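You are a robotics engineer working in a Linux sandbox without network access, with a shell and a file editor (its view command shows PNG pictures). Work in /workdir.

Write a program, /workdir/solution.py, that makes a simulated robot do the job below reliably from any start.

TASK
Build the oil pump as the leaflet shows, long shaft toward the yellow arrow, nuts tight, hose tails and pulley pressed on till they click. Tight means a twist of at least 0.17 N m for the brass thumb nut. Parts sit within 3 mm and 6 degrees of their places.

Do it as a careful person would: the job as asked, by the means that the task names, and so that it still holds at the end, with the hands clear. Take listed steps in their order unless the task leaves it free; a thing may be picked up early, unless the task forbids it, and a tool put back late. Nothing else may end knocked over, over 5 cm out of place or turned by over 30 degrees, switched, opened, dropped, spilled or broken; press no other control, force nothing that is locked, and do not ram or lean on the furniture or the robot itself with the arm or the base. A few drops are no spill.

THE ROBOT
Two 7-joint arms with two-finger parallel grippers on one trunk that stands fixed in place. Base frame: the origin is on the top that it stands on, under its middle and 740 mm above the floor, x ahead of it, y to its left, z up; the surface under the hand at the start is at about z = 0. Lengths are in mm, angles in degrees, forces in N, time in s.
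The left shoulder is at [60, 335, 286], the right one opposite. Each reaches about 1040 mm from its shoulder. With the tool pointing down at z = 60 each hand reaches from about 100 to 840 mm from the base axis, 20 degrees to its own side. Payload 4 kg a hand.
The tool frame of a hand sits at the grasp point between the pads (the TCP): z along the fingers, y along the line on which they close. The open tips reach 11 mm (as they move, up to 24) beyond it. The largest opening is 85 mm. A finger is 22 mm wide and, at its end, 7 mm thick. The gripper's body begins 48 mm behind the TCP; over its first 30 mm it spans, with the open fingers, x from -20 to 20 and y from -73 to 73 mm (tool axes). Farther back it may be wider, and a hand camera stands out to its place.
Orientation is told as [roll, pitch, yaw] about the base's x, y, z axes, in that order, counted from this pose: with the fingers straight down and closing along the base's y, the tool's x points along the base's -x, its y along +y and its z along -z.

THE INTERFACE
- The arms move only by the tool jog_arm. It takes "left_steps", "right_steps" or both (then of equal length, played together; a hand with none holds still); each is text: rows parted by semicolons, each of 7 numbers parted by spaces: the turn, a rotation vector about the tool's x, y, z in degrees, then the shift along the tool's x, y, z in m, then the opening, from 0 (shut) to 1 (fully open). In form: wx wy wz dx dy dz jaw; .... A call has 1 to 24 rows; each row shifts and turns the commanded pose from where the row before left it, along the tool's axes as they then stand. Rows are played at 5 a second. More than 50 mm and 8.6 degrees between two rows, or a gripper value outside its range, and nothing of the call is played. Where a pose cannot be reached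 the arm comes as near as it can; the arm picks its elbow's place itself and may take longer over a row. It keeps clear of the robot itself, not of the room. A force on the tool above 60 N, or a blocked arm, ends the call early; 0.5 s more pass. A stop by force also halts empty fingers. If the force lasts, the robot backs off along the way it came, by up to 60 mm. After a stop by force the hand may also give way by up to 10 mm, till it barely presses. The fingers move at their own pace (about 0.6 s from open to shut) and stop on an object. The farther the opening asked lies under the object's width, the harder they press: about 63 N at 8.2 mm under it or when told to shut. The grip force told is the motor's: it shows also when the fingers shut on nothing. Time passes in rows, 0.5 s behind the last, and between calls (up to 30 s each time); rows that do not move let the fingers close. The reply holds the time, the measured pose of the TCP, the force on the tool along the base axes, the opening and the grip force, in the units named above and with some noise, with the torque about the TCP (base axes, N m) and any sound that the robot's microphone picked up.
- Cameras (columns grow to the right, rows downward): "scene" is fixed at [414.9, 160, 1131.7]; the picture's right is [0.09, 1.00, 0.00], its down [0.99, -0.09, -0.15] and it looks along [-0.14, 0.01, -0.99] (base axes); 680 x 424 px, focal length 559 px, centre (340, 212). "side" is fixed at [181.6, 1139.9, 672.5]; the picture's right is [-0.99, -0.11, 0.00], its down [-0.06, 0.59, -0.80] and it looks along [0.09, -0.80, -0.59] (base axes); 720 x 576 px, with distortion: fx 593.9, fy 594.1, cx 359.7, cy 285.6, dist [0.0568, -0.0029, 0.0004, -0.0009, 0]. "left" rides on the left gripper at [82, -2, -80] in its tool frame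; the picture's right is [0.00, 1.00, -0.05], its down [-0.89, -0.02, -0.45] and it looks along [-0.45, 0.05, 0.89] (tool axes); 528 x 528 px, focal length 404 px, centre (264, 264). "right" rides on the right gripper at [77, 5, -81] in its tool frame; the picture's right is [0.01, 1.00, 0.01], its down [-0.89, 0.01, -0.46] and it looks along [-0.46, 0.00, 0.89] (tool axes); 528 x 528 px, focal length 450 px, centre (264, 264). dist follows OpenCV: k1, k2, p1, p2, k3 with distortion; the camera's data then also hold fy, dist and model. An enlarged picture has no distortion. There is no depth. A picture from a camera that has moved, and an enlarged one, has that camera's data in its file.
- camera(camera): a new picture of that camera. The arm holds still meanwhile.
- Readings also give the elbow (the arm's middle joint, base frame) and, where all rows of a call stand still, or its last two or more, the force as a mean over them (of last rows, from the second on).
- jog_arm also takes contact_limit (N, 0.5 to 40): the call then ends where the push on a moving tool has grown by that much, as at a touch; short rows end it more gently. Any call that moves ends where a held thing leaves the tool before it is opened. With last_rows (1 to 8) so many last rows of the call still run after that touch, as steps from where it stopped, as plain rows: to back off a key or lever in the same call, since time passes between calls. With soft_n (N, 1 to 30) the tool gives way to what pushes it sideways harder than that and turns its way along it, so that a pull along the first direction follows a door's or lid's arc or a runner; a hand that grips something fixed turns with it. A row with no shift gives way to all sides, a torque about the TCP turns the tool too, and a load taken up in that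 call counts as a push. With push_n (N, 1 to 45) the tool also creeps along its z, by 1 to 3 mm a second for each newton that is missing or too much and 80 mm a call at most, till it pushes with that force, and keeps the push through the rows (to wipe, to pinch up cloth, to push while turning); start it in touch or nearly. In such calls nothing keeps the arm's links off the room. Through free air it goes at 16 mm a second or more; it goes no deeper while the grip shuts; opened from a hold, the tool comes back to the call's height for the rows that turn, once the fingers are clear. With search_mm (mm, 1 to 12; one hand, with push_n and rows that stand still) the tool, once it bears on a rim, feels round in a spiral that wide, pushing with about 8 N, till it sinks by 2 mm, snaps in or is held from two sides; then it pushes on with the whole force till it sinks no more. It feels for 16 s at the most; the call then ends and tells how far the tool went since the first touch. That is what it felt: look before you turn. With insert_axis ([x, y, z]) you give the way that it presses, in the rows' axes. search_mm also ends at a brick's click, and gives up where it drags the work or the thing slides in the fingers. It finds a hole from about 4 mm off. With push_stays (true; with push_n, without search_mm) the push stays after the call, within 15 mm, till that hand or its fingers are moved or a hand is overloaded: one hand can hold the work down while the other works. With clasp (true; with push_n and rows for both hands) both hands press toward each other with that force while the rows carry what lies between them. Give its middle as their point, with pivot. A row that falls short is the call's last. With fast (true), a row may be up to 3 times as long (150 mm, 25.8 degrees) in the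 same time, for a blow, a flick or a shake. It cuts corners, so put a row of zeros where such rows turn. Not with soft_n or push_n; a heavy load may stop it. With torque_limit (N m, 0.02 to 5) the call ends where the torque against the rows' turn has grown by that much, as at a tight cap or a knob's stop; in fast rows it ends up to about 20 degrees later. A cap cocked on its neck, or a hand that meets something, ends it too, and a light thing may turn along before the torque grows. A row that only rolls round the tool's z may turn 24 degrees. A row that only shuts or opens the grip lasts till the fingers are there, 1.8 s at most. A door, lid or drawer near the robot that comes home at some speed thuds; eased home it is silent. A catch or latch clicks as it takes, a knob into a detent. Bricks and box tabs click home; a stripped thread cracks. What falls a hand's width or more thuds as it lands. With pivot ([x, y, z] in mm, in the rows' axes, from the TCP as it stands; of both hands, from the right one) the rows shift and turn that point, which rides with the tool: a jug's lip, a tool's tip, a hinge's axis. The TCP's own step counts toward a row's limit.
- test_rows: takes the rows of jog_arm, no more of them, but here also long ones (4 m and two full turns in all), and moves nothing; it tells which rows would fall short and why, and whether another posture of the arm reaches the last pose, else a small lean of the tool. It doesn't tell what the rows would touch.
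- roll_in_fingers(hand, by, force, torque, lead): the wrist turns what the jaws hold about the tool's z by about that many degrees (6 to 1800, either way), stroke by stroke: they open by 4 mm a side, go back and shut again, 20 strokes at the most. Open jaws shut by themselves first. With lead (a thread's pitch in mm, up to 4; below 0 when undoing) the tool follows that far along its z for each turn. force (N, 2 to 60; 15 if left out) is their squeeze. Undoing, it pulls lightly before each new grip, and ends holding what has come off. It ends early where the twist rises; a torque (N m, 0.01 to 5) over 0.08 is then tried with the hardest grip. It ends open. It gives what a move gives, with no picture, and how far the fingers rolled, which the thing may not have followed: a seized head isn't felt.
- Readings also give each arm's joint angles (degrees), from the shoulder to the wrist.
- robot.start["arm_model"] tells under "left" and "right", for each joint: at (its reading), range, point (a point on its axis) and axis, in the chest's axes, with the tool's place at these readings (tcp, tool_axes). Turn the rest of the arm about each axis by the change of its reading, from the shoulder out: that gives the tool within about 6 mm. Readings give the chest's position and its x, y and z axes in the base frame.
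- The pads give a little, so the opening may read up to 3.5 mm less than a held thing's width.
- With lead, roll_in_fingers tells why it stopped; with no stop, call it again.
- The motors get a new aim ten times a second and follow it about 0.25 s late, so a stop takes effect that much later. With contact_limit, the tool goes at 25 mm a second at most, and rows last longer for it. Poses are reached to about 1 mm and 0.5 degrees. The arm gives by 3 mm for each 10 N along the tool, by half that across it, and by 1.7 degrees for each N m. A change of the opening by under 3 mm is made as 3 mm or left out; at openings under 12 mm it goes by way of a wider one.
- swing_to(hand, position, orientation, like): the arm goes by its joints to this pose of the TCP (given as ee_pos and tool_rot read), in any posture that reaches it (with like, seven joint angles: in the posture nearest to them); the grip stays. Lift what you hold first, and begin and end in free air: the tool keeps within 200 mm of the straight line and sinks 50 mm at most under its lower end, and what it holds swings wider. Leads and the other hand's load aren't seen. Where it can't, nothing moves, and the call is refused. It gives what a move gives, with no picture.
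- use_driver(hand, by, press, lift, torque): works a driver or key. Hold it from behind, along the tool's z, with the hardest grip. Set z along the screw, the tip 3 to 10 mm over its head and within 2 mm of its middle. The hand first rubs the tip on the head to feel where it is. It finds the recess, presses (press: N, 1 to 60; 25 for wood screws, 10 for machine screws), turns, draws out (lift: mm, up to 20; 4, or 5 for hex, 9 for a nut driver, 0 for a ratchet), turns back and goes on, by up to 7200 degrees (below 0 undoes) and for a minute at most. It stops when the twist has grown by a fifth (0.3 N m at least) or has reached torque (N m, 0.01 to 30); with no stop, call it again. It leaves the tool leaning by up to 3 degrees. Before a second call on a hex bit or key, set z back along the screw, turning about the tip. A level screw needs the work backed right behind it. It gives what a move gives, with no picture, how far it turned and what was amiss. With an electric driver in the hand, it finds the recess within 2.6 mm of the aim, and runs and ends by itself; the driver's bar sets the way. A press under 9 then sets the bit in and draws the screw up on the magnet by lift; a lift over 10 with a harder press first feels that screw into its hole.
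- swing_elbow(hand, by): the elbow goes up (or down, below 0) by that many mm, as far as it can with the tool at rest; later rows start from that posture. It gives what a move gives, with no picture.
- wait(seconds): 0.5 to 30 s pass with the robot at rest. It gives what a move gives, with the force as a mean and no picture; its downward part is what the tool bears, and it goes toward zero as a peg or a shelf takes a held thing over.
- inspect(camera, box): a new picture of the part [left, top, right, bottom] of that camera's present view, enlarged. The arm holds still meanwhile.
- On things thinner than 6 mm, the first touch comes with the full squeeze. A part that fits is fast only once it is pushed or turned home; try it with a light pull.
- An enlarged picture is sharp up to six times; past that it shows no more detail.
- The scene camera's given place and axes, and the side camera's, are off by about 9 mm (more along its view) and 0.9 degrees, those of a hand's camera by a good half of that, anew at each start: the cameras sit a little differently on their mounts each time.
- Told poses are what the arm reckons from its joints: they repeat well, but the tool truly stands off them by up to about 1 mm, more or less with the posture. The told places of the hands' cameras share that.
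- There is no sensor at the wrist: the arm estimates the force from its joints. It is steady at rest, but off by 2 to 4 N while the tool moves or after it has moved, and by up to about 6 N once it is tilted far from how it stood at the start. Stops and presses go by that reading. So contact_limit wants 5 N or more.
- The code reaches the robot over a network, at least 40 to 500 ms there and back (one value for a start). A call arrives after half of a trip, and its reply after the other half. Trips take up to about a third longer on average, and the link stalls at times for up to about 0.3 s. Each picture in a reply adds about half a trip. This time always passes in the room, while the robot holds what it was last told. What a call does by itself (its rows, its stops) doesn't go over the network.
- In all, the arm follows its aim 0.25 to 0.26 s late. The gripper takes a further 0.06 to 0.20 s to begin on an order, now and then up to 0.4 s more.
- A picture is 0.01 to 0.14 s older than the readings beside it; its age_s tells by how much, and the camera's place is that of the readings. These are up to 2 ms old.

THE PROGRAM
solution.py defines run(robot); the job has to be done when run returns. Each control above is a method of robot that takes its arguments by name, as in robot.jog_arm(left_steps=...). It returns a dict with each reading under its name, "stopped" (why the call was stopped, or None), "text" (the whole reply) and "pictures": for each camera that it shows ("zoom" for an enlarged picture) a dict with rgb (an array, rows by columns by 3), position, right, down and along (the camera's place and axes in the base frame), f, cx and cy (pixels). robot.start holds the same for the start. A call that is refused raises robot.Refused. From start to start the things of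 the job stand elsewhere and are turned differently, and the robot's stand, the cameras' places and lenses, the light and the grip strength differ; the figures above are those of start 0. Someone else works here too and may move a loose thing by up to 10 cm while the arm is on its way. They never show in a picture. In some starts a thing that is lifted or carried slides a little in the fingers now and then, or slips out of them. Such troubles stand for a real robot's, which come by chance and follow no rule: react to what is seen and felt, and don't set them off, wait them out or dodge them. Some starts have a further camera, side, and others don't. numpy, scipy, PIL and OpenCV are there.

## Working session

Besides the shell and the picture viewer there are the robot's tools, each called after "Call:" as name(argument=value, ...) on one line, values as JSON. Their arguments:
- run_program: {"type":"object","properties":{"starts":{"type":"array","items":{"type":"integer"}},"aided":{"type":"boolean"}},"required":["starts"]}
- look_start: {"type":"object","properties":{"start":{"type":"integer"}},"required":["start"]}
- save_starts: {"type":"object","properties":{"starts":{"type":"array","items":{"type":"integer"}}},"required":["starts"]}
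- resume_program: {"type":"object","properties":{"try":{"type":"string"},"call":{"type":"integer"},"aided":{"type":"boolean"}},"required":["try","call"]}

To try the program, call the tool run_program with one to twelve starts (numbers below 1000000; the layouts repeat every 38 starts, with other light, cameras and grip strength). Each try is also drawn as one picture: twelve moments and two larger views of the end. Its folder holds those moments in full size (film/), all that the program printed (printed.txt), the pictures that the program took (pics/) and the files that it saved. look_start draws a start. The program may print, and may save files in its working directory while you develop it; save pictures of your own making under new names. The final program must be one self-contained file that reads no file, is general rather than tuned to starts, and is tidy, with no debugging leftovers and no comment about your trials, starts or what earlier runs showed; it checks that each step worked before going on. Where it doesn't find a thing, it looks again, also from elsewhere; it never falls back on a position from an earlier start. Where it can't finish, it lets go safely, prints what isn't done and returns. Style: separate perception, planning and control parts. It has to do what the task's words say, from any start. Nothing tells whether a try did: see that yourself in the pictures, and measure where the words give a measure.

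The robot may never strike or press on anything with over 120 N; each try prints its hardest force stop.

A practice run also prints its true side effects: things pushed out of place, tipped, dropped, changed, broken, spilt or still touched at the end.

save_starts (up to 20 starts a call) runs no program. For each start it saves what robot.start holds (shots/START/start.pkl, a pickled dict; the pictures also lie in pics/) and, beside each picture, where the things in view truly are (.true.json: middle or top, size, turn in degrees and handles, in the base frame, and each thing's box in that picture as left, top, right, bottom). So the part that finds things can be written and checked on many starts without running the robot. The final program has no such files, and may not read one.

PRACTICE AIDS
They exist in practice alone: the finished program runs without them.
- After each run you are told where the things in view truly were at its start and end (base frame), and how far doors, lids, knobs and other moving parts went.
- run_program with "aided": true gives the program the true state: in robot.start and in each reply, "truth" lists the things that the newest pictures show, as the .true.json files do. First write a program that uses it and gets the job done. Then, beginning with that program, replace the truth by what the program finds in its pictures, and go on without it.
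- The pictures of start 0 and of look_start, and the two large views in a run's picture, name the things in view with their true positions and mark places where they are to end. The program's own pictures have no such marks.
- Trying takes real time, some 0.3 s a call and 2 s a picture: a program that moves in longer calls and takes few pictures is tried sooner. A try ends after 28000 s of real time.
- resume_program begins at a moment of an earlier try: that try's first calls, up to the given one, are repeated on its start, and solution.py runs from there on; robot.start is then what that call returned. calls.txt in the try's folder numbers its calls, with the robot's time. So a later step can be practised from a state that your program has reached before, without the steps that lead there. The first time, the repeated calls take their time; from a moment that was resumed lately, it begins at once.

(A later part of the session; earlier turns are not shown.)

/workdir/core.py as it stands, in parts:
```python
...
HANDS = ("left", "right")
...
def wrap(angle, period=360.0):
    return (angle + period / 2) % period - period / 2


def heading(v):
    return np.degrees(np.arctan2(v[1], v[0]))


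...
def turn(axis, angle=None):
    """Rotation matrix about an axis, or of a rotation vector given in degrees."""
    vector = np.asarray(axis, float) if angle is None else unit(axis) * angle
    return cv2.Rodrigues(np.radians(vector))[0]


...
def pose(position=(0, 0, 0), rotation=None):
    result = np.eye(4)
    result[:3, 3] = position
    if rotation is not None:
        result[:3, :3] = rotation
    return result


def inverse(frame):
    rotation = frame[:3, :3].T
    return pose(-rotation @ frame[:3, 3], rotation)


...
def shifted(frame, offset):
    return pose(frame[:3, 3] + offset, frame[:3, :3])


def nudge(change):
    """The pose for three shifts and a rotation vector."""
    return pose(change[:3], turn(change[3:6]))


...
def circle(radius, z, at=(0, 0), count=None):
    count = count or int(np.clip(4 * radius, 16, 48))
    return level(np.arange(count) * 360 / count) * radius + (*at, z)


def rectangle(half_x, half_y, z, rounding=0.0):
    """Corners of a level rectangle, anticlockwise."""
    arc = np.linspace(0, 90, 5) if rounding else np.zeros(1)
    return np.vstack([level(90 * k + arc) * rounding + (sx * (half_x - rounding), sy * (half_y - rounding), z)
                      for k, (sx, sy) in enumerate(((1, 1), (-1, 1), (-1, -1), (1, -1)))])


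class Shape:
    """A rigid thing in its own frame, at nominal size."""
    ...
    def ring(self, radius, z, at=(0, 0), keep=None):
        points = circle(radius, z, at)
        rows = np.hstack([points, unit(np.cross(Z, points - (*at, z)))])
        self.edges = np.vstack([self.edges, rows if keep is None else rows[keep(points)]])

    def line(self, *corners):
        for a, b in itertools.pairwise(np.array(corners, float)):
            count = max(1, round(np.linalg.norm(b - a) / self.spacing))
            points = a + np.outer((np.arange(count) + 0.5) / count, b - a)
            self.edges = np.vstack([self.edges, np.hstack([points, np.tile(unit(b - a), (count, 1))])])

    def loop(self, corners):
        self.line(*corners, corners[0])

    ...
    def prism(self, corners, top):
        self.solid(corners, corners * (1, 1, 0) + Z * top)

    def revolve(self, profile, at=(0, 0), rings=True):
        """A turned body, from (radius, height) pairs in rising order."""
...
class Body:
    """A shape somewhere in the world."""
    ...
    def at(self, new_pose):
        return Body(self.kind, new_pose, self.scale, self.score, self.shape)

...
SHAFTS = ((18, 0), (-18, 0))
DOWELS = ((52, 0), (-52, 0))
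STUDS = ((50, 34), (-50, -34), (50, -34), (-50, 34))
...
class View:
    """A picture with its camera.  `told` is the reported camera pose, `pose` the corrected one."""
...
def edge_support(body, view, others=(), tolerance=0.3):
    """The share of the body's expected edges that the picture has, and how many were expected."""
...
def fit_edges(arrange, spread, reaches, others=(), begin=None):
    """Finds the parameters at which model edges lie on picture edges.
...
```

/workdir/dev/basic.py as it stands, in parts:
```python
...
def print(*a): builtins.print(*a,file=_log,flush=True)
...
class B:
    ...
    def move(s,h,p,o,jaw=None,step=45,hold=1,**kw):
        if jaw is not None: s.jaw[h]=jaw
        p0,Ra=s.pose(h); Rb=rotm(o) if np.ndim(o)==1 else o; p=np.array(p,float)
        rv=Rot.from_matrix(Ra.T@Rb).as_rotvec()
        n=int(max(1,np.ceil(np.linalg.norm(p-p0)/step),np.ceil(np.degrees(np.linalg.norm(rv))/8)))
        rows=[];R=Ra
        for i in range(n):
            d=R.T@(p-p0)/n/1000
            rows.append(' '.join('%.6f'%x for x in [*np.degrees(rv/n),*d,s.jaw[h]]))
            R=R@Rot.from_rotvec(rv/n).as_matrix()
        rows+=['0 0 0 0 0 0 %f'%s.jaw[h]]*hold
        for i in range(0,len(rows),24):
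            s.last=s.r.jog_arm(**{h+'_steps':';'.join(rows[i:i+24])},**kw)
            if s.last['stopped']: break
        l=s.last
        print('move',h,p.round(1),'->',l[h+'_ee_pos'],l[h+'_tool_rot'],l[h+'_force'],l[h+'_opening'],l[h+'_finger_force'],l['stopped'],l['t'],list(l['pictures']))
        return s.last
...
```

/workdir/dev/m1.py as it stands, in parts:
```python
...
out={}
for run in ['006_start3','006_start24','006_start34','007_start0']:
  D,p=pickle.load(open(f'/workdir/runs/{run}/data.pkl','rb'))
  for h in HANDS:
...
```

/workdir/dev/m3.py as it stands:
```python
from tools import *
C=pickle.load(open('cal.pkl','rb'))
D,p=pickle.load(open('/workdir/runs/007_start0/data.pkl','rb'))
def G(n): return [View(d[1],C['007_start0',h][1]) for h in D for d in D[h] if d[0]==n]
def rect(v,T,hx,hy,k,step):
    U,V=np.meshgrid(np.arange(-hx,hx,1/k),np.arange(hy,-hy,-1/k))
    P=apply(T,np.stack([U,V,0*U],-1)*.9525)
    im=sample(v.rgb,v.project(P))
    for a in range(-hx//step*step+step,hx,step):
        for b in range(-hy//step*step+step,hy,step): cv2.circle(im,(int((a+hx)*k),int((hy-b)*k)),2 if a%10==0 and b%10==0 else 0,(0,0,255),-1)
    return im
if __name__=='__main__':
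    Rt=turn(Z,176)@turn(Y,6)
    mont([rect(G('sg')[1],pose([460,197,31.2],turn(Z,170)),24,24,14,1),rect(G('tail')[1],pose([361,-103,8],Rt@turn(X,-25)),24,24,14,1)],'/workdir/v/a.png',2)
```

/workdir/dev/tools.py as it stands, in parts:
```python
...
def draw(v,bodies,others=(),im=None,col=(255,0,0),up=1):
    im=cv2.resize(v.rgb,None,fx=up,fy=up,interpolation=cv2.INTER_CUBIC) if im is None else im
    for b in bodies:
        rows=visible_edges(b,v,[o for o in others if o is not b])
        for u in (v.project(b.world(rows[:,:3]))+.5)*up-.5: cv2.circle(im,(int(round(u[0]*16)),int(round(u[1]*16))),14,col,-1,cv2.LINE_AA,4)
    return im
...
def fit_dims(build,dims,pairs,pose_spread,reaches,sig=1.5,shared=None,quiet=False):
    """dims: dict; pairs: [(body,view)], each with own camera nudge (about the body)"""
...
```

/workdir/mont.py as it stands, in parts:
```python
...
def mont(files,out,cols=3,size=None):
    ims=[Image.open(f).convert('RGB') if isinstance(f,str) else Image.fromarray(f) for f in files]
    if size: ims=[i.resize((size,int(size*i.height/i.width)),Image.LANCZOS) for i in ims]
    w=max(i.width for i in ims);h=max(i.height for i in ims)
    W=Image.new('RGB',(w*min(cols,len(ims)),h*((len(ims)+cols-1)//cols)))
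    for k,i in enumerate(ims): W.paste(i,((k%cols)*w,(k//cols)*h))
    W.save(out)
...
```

View /workdir/v/a.png

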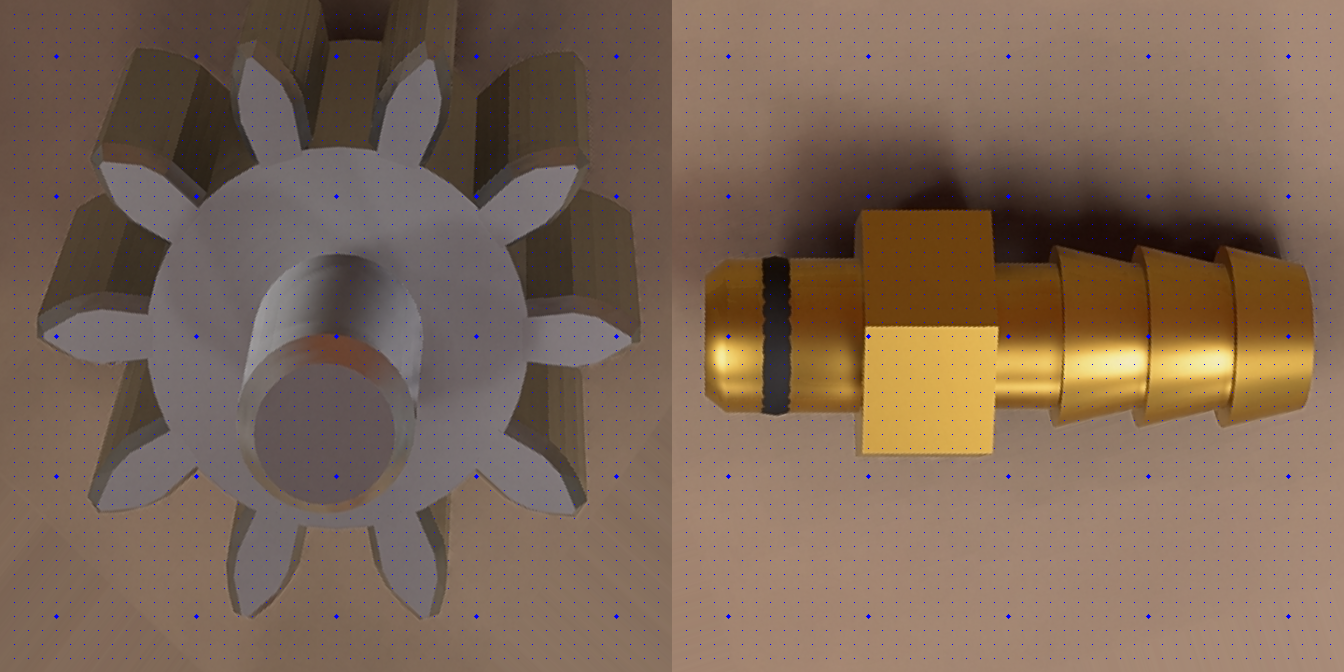

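```bash
cd /workdir/dev; cat > m4.py <<'E'
from m3 import *
def bush(r,h,c,c2,ri,ro,zi):
    s=Shape(); s.revolve([(r-c,0),(r,c2),(r,h-c2),(r-c,h)]); s.ring(ro,h); s.edges=np.vstack([s.edges]); return s
def nut(rn,hn,r,h,c,c2,ro,cb):
    s=Shape(); s.revolve([(rn-cb,0),(rn,cb),(rn,hn),(r,hn),(r,h-c2),(r-c,h)]); s.ring(ro,h); return s
def pulley(r,h,a,b,ri,c,d,ro):
    s=Shape(); s.revolve([(r,0),(r,a),(ri,c),(ri,d),(r,b),(r,h)]); s.ring(ro,h); return s
def dowel(r,h,c,c2):
    s=Shape(); s.revolve([(r,15),(r,h-c2)],rings=False); s.revolve([(r,h-c2),(r-c,h)]); return s
def gear(r,c,z0,z1,rr,w0,w1,w2,rt,e,ch,rt2,h,hs=None,r2=None,c3=None,c4=None):
    s=Shape()
    s.revolve([(r-c,0),(r,c),(r,z0)]); s.revolve([(rr,z0),(rr,z1)],rings=False)
    s.ring(rr,z1,keep=lambda p:abs(wrap(heading(p.T),36))>10)
    s.revolve([(r,z1),(r,h-c),(r-c,h)] if hs is None else [(r,z1),(r,hs-c4),(r-c4,hs),(r2,hs),(r2,h-c3),(r2-c3,h)])
    for k in range(10):
        R=turn(Z,36*k)
        top=np.array([(rr-.1,-w0,z1),(17,-w1,z1),(19.2,-w2,z1),(rt,0,z1),(19.2,w2,z1),(17,w1,z1),(rr-.1,w0,z1)])@R.T
        s.line(*top)
        full=np.array([(rr-.4,-w0-e,z0+ch),(17,-w1-e,z0+ch),(19.4,-w2-e,z0+ch),(rt2,-.7,z0+ch),(rt2,.7,z0+ch),(19.4,w2+e,z0+ch),(17,w1+e,z0+ch),(rr-.4,w0+e,z0+ch)])@R.T
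        s.prism(full,z1-ch); s.line(*full[1:7])
        for j in (3,4): s.line(full[j],full[j]*(1,1,0)+Z*(z1-ch))
    return s
def tail(r,c,c2,o0,o1,h0,h1,af,rn,rb,b0,b1,b2,h):
    s=Shape(); s.revolve([(r-c,0),(r,c2),(r,o0),(r,o1),(r,h0)])
    hexa=circle(af/np.sqrt(3),h0,count=6)@turn(Z,30).T; s.prism(hexa,h1); s.loop(hexa); s.loop(hexa+Z*(h1-h0))
    for q in hexa: s.line(q,q+Z*(h1-h0))
    s.revolve([(rn,h1),(rn,b0),(rb,b0),(rn,b1),(rb,b1),(rn,b2),(rb,b2),(rn,h)]); return s
def case(hx,hy,h,rs,rd,rc,sw,s1,s2,s3):
    s=Shape(4); s.prism(rectangle(hx,hy,0,8),h); s.loop(rectangle(hx,hy,h,8)); s.loop(rectangle(hx,hy,0,8))
    for a in STUDS: s.ring(rs,h,a)
    for a in DOWELS: s.ring(rd,h,a)
    for a in SHAFTS: s.ring(rc,h,a,keep=lambda p:p[:,0]*np.sign(a[0])>7.5)
    for k in (1,-1): s.line(*(np.array([(sw,21,0),(sw,s1,0),(s3,s2,0),(-s3,s2,0),(-sw,s1,0),(-sw,21,0)])*k+Z*h))
    return s
def cover(hx,hy,h,rs,rd,rb,hb,c,ro,py,rp,hp,rpi,cp):
    s=Shape(4); s.prism(rectangle(hx,hy,0,8),h); s.loop(rectangle(hx,hy,h,8)); s.loop(rectangle(hx,hy,0,8))
    for a in STUDS: s.ring(rs,h,a)
    for a in DOWELS: s.ring(rd,h,a)
    for a in SHAFTS: s.revolve([(rb,h),(rb,hb-c),(rb-c,hb)],a)
    s.ring(ro,hb,SHAFTS[0])
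    for k in (1,-1): s.revolve([(rp,h),(rp,hp-cp)],(0,k*py)); s.ring(rpi,hp,(0,k*py))
    return s
g=dict(r=6,c=1.2,z0=13,z1=32.8,rr=13.5,w0=1.55,w1=1.95,w2=1.25,rt=21.1,e=.6,ch=1,rt2=21.5)
T=lambda x,y,w,z=0:pose([x,y,z],turn(Z,w))
J={'bush':(bush,dict(r=10,h=13.6,c=.8,c2=.8,ri=6,ro=7,zi=1),T(463,261,0)),
'nut':(nut,dict(rn=7.5,hn=9,r=12.4,h=21,c=1,c2=1,ro=3.8,cb=.6),T(393,534,0)),
'pulley':(pulley,dict(r=24,h=16,a=3,b=13,ri=17,c=7,d=9,ro=4.2),T(392,90,0)),
'dowel':(dowel,dict(r=5,h=42,c=1,c2=1),T(209,-64,0,5)),
'sg':(gear,dict(g,h=45.6),T(460,197,170)),
'lg':(gear,dict(g,h=86,hs=73,r2=4,c3=1,c4=.6),T(203,253,-104)),
'tail':(tail,dict(r=5.5,c=1.3,c2=1.5,o0=4,o1=6,h0=11,h1=20.2,af=17,rn=5.2,rb=6.4,b0=25,b1=30.7,b2=36.4,h=42.2),pose([361,-103,8],turn(Z,176)@turn(Y,96))@pose([0,0,-20])),
'case':(case,dict(hx=61,hy=45,h=20,rs=3.5,rd=5.2,rc=22.8,sw=7,s1=35.5,s2=39.5,s3=3),T(236,511,77)),
'cover':(cover,dict(hx=61,hy=45,h=12,rs=3.5,rd=5.2,rb=13,hb=26,c=1,ro=7,py=33,rp=10.5,hp=14,rpi=6.3,cp=.5),T(427,705,-2))}
ims=[]
for n,(f,d,T0) in J.items():
    V=G(n); b=Body(n,T0,.9525,0,f(**d))
    pairs=[]
    for v in V:
        arr=lambda x:[(b.at(b.pose@nudge(x)),v)]
        pairs+=arr(fit_edges(arr,[1,1,.3,.1,.1,1] if n!='tail' else [.5,1,1,1,1,3],[2,1.5,1,.6]))
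    print(n,[p[0].pose[:3,3].round(1).tolist() for p in pairs])
    dd,pairs=fit_dims(f,d,pairs,[.3,.3,.1,.05,.05,.5] if n!='tail' else [.3,.3,.3,.5,.5,2],[1.5,1.2,1,.7,.5,.4,.3],sig=.7)
    ims.append(draw(pairs[0][1],[pairs[0][0]]))
mont(ims,'/workdir/v/a.png',3)
E
python3 m4.py | sed "s/'//g"
```

```text
bush [[462.8, 260.9, 0.0], [463.1, 260.9, 0.1]]
{r: 10.0, h: 13.82, c: 0.81, c2: 0.81, ri: 6.0, ro: 7.0, zi: 1.0} [0.89 0.86]
nut [[392.1, 534.1, 0.0], [393.3, 534.4, 0.0]]
{rn: 7.81, hn: 9.73, r: 12.5, h: 20.89, c: 0.87, c2: 0.84, ro: 4.11, cb: 0.54} [0.8  0.85]
pulley [[391.8, 89.2, -0.3], [392.2, 89.5, 0.1]]
{r: 24.01, h: 15.99, a: 2.96, b: 12.98, ri: 17.7, c: 6.8, d: 8.75, ro: 4.22} [0.9  0.88]
dowel [[208.9, -64.0, 5.1], [209.1, -63.9, 5.0]]
{r: 5.02, h: 42.28, c: 1.28, c2: 1.32} [0.91 0.83]
sg [[459.7, 195.8, 0.2], [459.8, 196.8, 0.5]]
{r: 6.0, c: 1.32, z0: 13.08, z1: 32.92, rr: 13.58, w0: 1.57, w1: 1.95, w2: 1.3, rt: 21.14, e: 0.76, ch: 1.08, rt2: 21.59, h: 45.87} [0.71 0.75]
lg [[202.9, 253.5, 0.2], [203.1, 253.0, 0.1]]
{r: 5.96, c: 0.98, z0: 12.97, z1: 32.76, rr: 13.62, w0: 1.6, w1: 1.99, w2: 1.34, rt: 21.14, e: 0.74, ch: 0.97, rt2: 21.56, h: 86.02, hs: 73.93, r2: 3.97, c3: 1.13, c4: 0.44} [0.7  0.67]
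tail [[381.5, -105.4, 10.0], [381.3, -104.6, 10.4]]
{r: 5.48, c: 1.27, c2: 1.45, o0: 4.08, o1: 5.95, h0: 10.96, h1: 20.01, af: 16.98, rn: 5.12, rb: 6.47, b0: 24.93, b1: 30.88, b2: 36.86, h: 42.39} [0.81 0.83]
case [[235.4, 511.0, -0.5], [235.3, 510.6, -0.8]]
{hx: 61.0, hy: 45.0, h: 19.88, rs: 3.65, rd: 5.18, rc: 22.74, sw: 7.09, s1: 35.34, s2: 39.16, s3: 2.86} [0.79 0.97]
cover [[426.8, 705.0, -0.4], [426.7, 704.1, -0.1]]
{hx: 61.0, hy: 45.0, h: 9.34, rs: 3.67, rd: 5.22, rb: 12.87, hb: 25.56, c: 0.8, ro: 6.36, py: 32.05, rp: 10.36, hp: 12.89, rpi: 6.41, cp: 1.26} [0.57 0.63]
```

View /workdir/v/a.png

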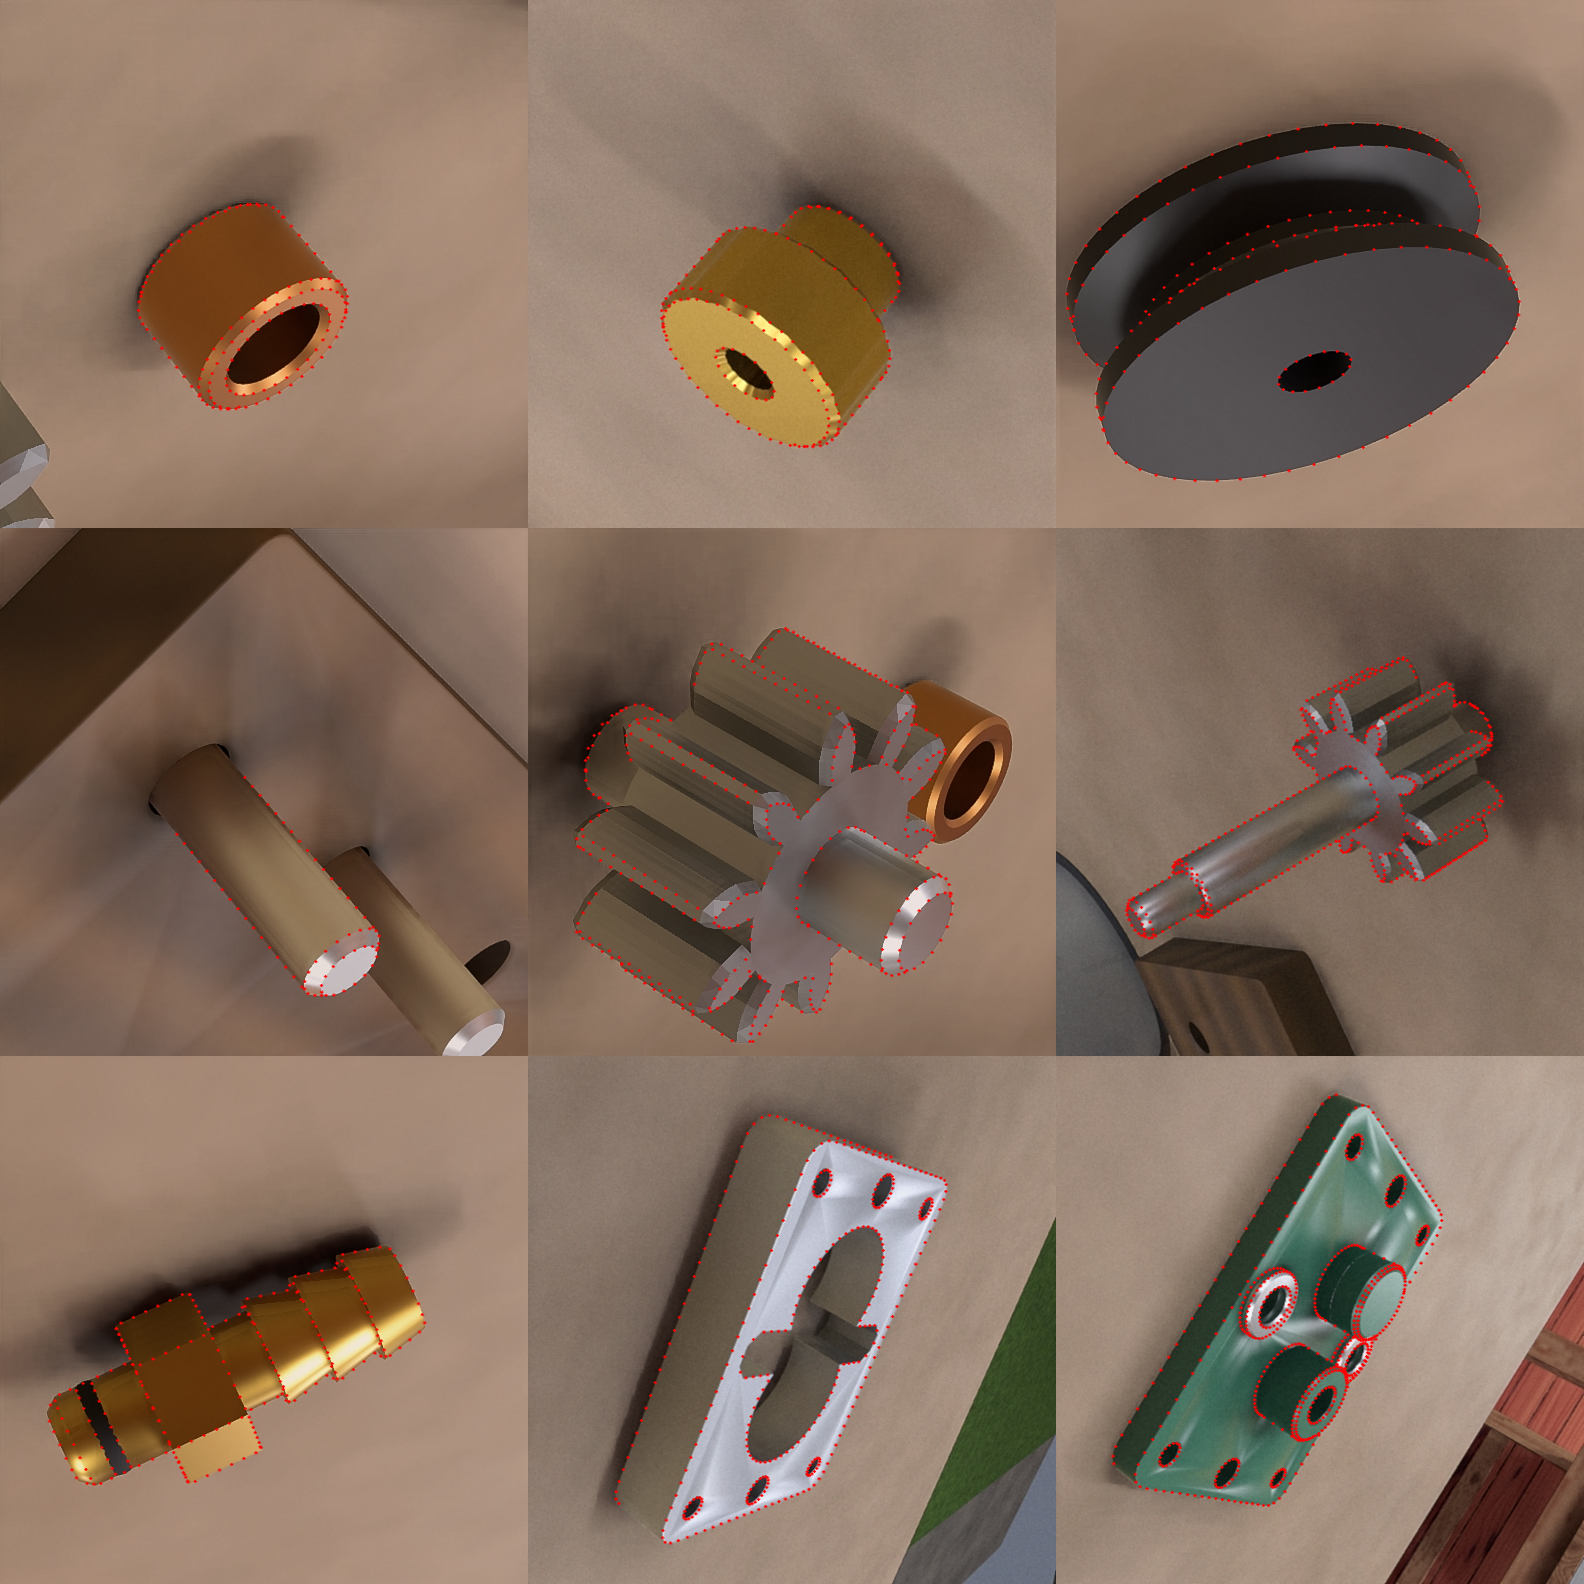

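```bash
cd /workdir/dev; python3 - <<'E'
s=open('m4.py').read()
s=s.replace("h=12,rs=3.5,rd=5.2,rb=13,hb=26,c=1,ro=7,py=33,rp=10.5,hp=14,rpi=6.3,cp=.5","h=10,rs=3.6,rd=5.2,rb=13,hb=26,c=1,ro=7,py=32,rp=10.4,hp=13,rpi=6.4,cp=.7").replace("for n,(f,d,T0) in J.items():","for n,(f,d,T0) in list(J.items())[-1:]:").replace("[1,1,.3,.1,.1,1]","[1,1,1,.1,.1,1]").replace("[.3,.3,.1,.05,.05,.5]","[.5,.5,.5,.1,.1,.5]")
exec(s)
# pads
def tip(w): return 11-43.0+np.sqrt(57.15**2-(w/2-4.9)**2)
def pad(hw,L,rr,t):
    s=Shape(1.0)
    o=rectangle(hw,L/2,0,rr)-(0,L/2,0); o[o[:,1]<-L/2,1]=-L; o=np.vstack([o[:10],(-hw,-L,0),(hw,-L,0)])
    s.prism(o-Z*t,0); s.loop(o); s.loop(o-Z*t); return s
ims=[]
for run in ['006_start3','006_start24','006_start34','007_start0']:
  D,p=pickle.load(open(f'/workdir/runs/{run}/data.pkl','rb'))
  for h in HANDS:
    M=[inverse(d[2])@View(d[1]).told for d in D[h]]; mount=pose(np.mean([m[:3,3] for m in M],0),Rotation.from_matrix([m[:3,:3] for m in M]).mean().as_matrix())
    for d in [d for d in D[h] if d[0]=='fingers']:
        v=View(d[1]); v.pose=mount@C[run,h][1]; w=d[4][h+'_opening']; out=[];bs=[]
        for k in (1,-1):
            b=Body('pad',pose([0,k*w/2,tip(w)],np.column_stack([k*X,Z,-k*Y])),1,0,pad(11,38,4,6.6))
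            arr=lambda x:[(b.at(shifted(b.pose,x)),v)]
            x=fit_edges(arr,[1,1,1],[2,1.5,1,.6,.4]); out+=[x.round(2),round(edge_support(*arr(x)[0])[0],2)]; bs.append(arr(x)[0][0])
        print(run,h,w,*out)
        if run=='006_start3' and h=='left': ims.append(draw(v,bs))
D,p=pickle.load(open(f'/workdir/runs/006_start3/data.pkl','rb'))
v=View(D['right'][0][1],C['006_start3','right'][1])
ims.append(rect(v,pose([246,-147,10],turn(Z,-96)),130,70,2,10))
mont(ims,'/workdir/v/a.png',3)
E
```

```text
cover [[426.8, 706.2, -1.2], [426.8, 704.8, -1.4]]
{'hx': 61.0, 'hy': 45.0, 'h': 9.61, 'rs': 3.63, 'rd': 5.22, 'rb': 12.92, 'hb': 25.79, 'c': 0.8, 'ro': 6.41, 'py': 32.11, 'rp': 10.41, 'hp': 13.06, 'rpi': 6.44, 'cp': 1.24} [0.58 0.66]
006_start3 left 85.3 [-0.75  0.3   0.88] 0.78 [-0.5   0.09 -0.03] 0.62
006_start3 left 19.7 [-0.67  0.11  0.08] 0.82 [-0.44  0.12 -0.13] 0.81
006_start3 right 85.3 [-0.4   0.56  0.26] 0.69 [-0.52 -0.05 -0.31] 0.68
006_start3 right 20.1 [-0.35  0.38 -0.41] 0.82 [-0.11  0.12 -0.7 ] 0.76
006_start24 left 85.1 [-0.18  0.14  0.55] 0.63 [-0.26 -0.29 -0.31] 0.69
006_start24 left 20.5 [-0.05 -0.13  0.4 ] 0.79 [-0.26  0.01  0.59] 0.79
006_start24 right 85.1 [-0.13  0.06  0.29] 0.74 [ 0.28 -0.12  0.09] 0.84
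006_start24 right 19.6 [ 0.   -0.05  0.05] 0.86 [ 0.26 -0.06  0.19] 0.83
006_start34 left 85.1 [-0.28  0.16  0.88] 0.8 [-0.15 -0.21  0.96] 0.7
006_start34 left 19.6 [-0.43  0.02  0.02] 0.88 [-0.19 -0.06  1.09] 0.73
006_start34 right 85.1 [-0.59  0.23  0.76] 0.77 [-0.44 -0.05  0.62] 0.67
006_start34 right 19.6 [-0.35  0.12 -0.17] 0.83 [-0.47 -0.03 -0.07] 0.79
007_start0 left 85.3 [-0.41  0.35  0.88] 0.69 [-0.08 -0.09 -0.19] 0.85
007_start0 left 20.3 [-0.23  0.06  0.04] 0.83 [ 0.01 -0.08 -0.1 ] 0.85
007_start0 right 85.3 [-0.11 -0.04 -0.5 ] 0.85 [-0.45 -0.4  -0.15] 0.91
007_start0 right 20.0 [-0.04  0.04 -0.62] 0.9 [-0.27 -0.28 -0.57] 0.83
```

View /workdir/v/a.png

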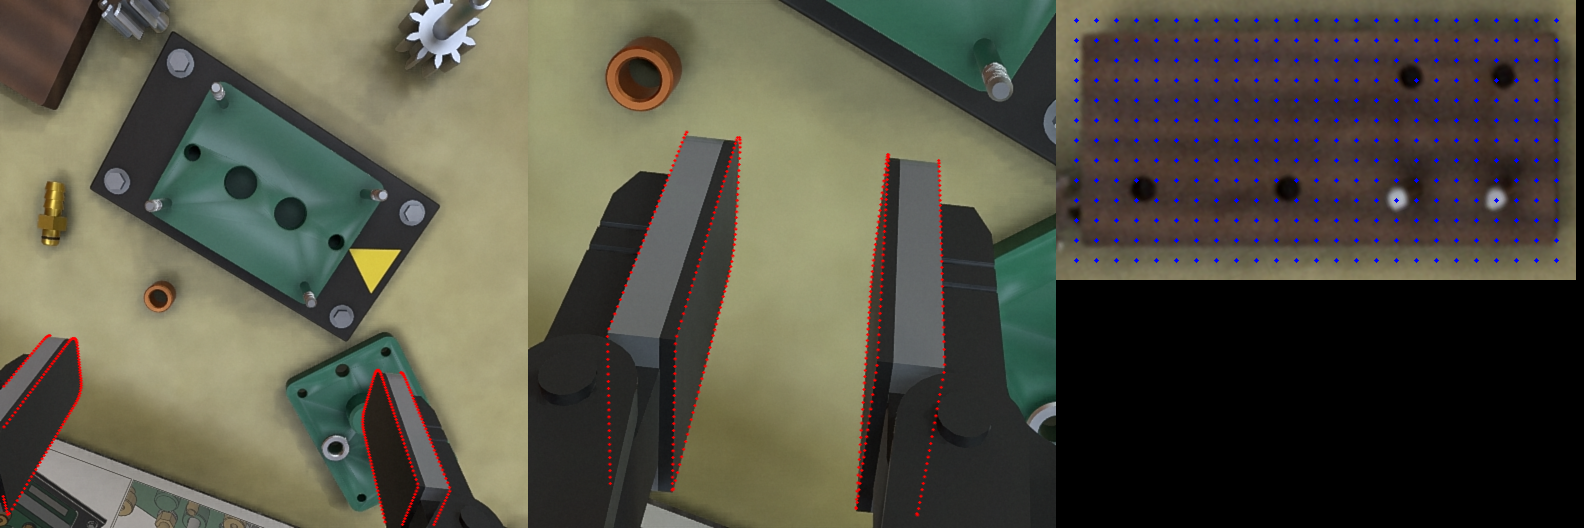

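```bash
cd /workdir && ls -la . src dev && cat build.py truthlib.py mont.py
```

```text
.:
total 104
drwxr-xr-x  9 agent agent  4096 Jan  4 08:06 .
drwxr-xr-x 22 root  root   4096 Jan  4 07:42 ..
-rw-r--r--  1 agent agent   305 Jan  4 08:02 build.py
-rw-r--r--  1 agent agent 29521 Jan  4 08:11 core.py
drwxr-xr-x  2 agent agent  4096 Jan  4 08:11 dev
-rw-r--r--  1 agent agent   572 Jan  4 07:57 mont.py
drwxr-xr-x  2 agent agent  4096 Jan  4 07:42 pics
drwxr-xr-x  9 agent agent  4096 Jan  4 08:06 runs
drwxr-xr-x 42 agent agent  4096 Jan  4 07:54 shots
-rw-r--r--  1 agent agent 19127 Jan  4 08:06 solution.py
drwxr-xr-x  2 agent agent  4096 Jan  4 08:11 src
drwxr-xr-x  3 agent agent  4096 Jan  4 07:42 start0
-rw-r--r--  1 agent agent   402 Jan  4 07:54 truthlib.py
drwxr-xr-x  2 agent agent  4096 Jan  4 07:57 v

dev:
total 244052
drwxr-xr-x 2 agent agent      4096 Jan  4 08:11 .
drwxr-xr-x 9 agent agent      4096 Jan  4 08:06 ..
-rw-r--r-- 1 agent agent      2083 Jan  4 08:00 basic.py
-rw-r--r-- 1 agent agent 249861572 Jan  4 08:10 cal.pkl
-rw-r--r-- 1 agent agent      3790 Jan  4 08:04 collect.py
-rw-r--r-- 1 agent agent      4576 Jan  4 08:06 collect2.py
-rw-r--r-- 1 agent agent      1662 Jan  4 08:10 m1.py
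-rw-r--r-- 1 agent agent       969 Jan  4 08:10 m2.py
-rw-r--r-- 1 agent agent       797 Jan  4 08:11 m3.py
-rw-r--r-- 1 agent agent      4001 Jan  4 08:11 m4.py
-rw-r--r-- 1 agent agent      2771 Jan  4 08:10 tools.py

src:
total 52
drwxr-xr-x 2 agent agent 4096 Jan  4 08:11 .
drwxr-xr-x 9 agent agent 4096 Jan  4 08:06 ..
-rw-r--r-- 1 agent agent 2763 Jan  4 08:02 00_head.py
-rw-r--r-- 1 agent agent 6209 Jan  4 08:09 10_shape.py
-rw-r--r-- 1 agent agent 1241 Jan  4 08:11 15_parts.py
-rw-r--r-- 1 agent agent 5268 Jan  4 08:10 20_view.py
-rw-r--r-- 1 agent agent 7522 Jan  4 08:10 25_fit.py
-rw-r--r-- 1 agent agent 4711 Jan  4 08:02 40_kin.py
-rw-r--r-- 1 agent agent 1809 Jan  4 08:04 45_path.py
import glob,sys
src=''.join(open(f).read() for f in sorted(glob.glob('/workdir/src/*.py')))
src=src.rstrip()+'\n'
open('/workdir/core.py','w').write(src)
if len(sys.argv)>1:
    extra=''.join('\n\n'+open(f).read() for f in sys.argv[1:] if f!='final')
    open('/workdir/solution.py','w').write(src+extra)
import json,glob,pickle
def things(s):
    out=[]
    for f in sorted(glob.glob(f'/workdir/shots/{s}/pics/*.true.json')):
        for t in json.load(open(f))['things']:
            if not any(o['name']==t['name'] and o.get('centre')==t.get('centre') for o in out): out.append(t)
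    return sorted(out,key=lambda t:t['name'])
def start(s): return pickle.load(open(f'/workdir/shots/{s}/start.pkl','rb'))
import sys
from PIL import Image
def mont(files,out,cols=3,size=None):
    ims=[Image.open(f).convert('RGB') if isinstance(f,str) else Image.fromarray(f) for f in files]
    if size: ims=[i.resize((size,int(size*i.height/i.width)),Image.LANCZOS) for i in ims]
    w=max(i.width for i in ims);h=max(i.height for i in ims)
    W=Image.new('RGB',(w*min(cols,len(ims)),h*((len(ims)+cols-1)//cols)))
    for k,i in enumerate(ims): W.paste(i,((k%cols)*w,(k//cols)*h))
    W.save(out)
if __name__=='__main__':
    mont(sys.argv[4:],sys.argv[1],int(sys.argv[2]),int(sys.argv[3]))
```

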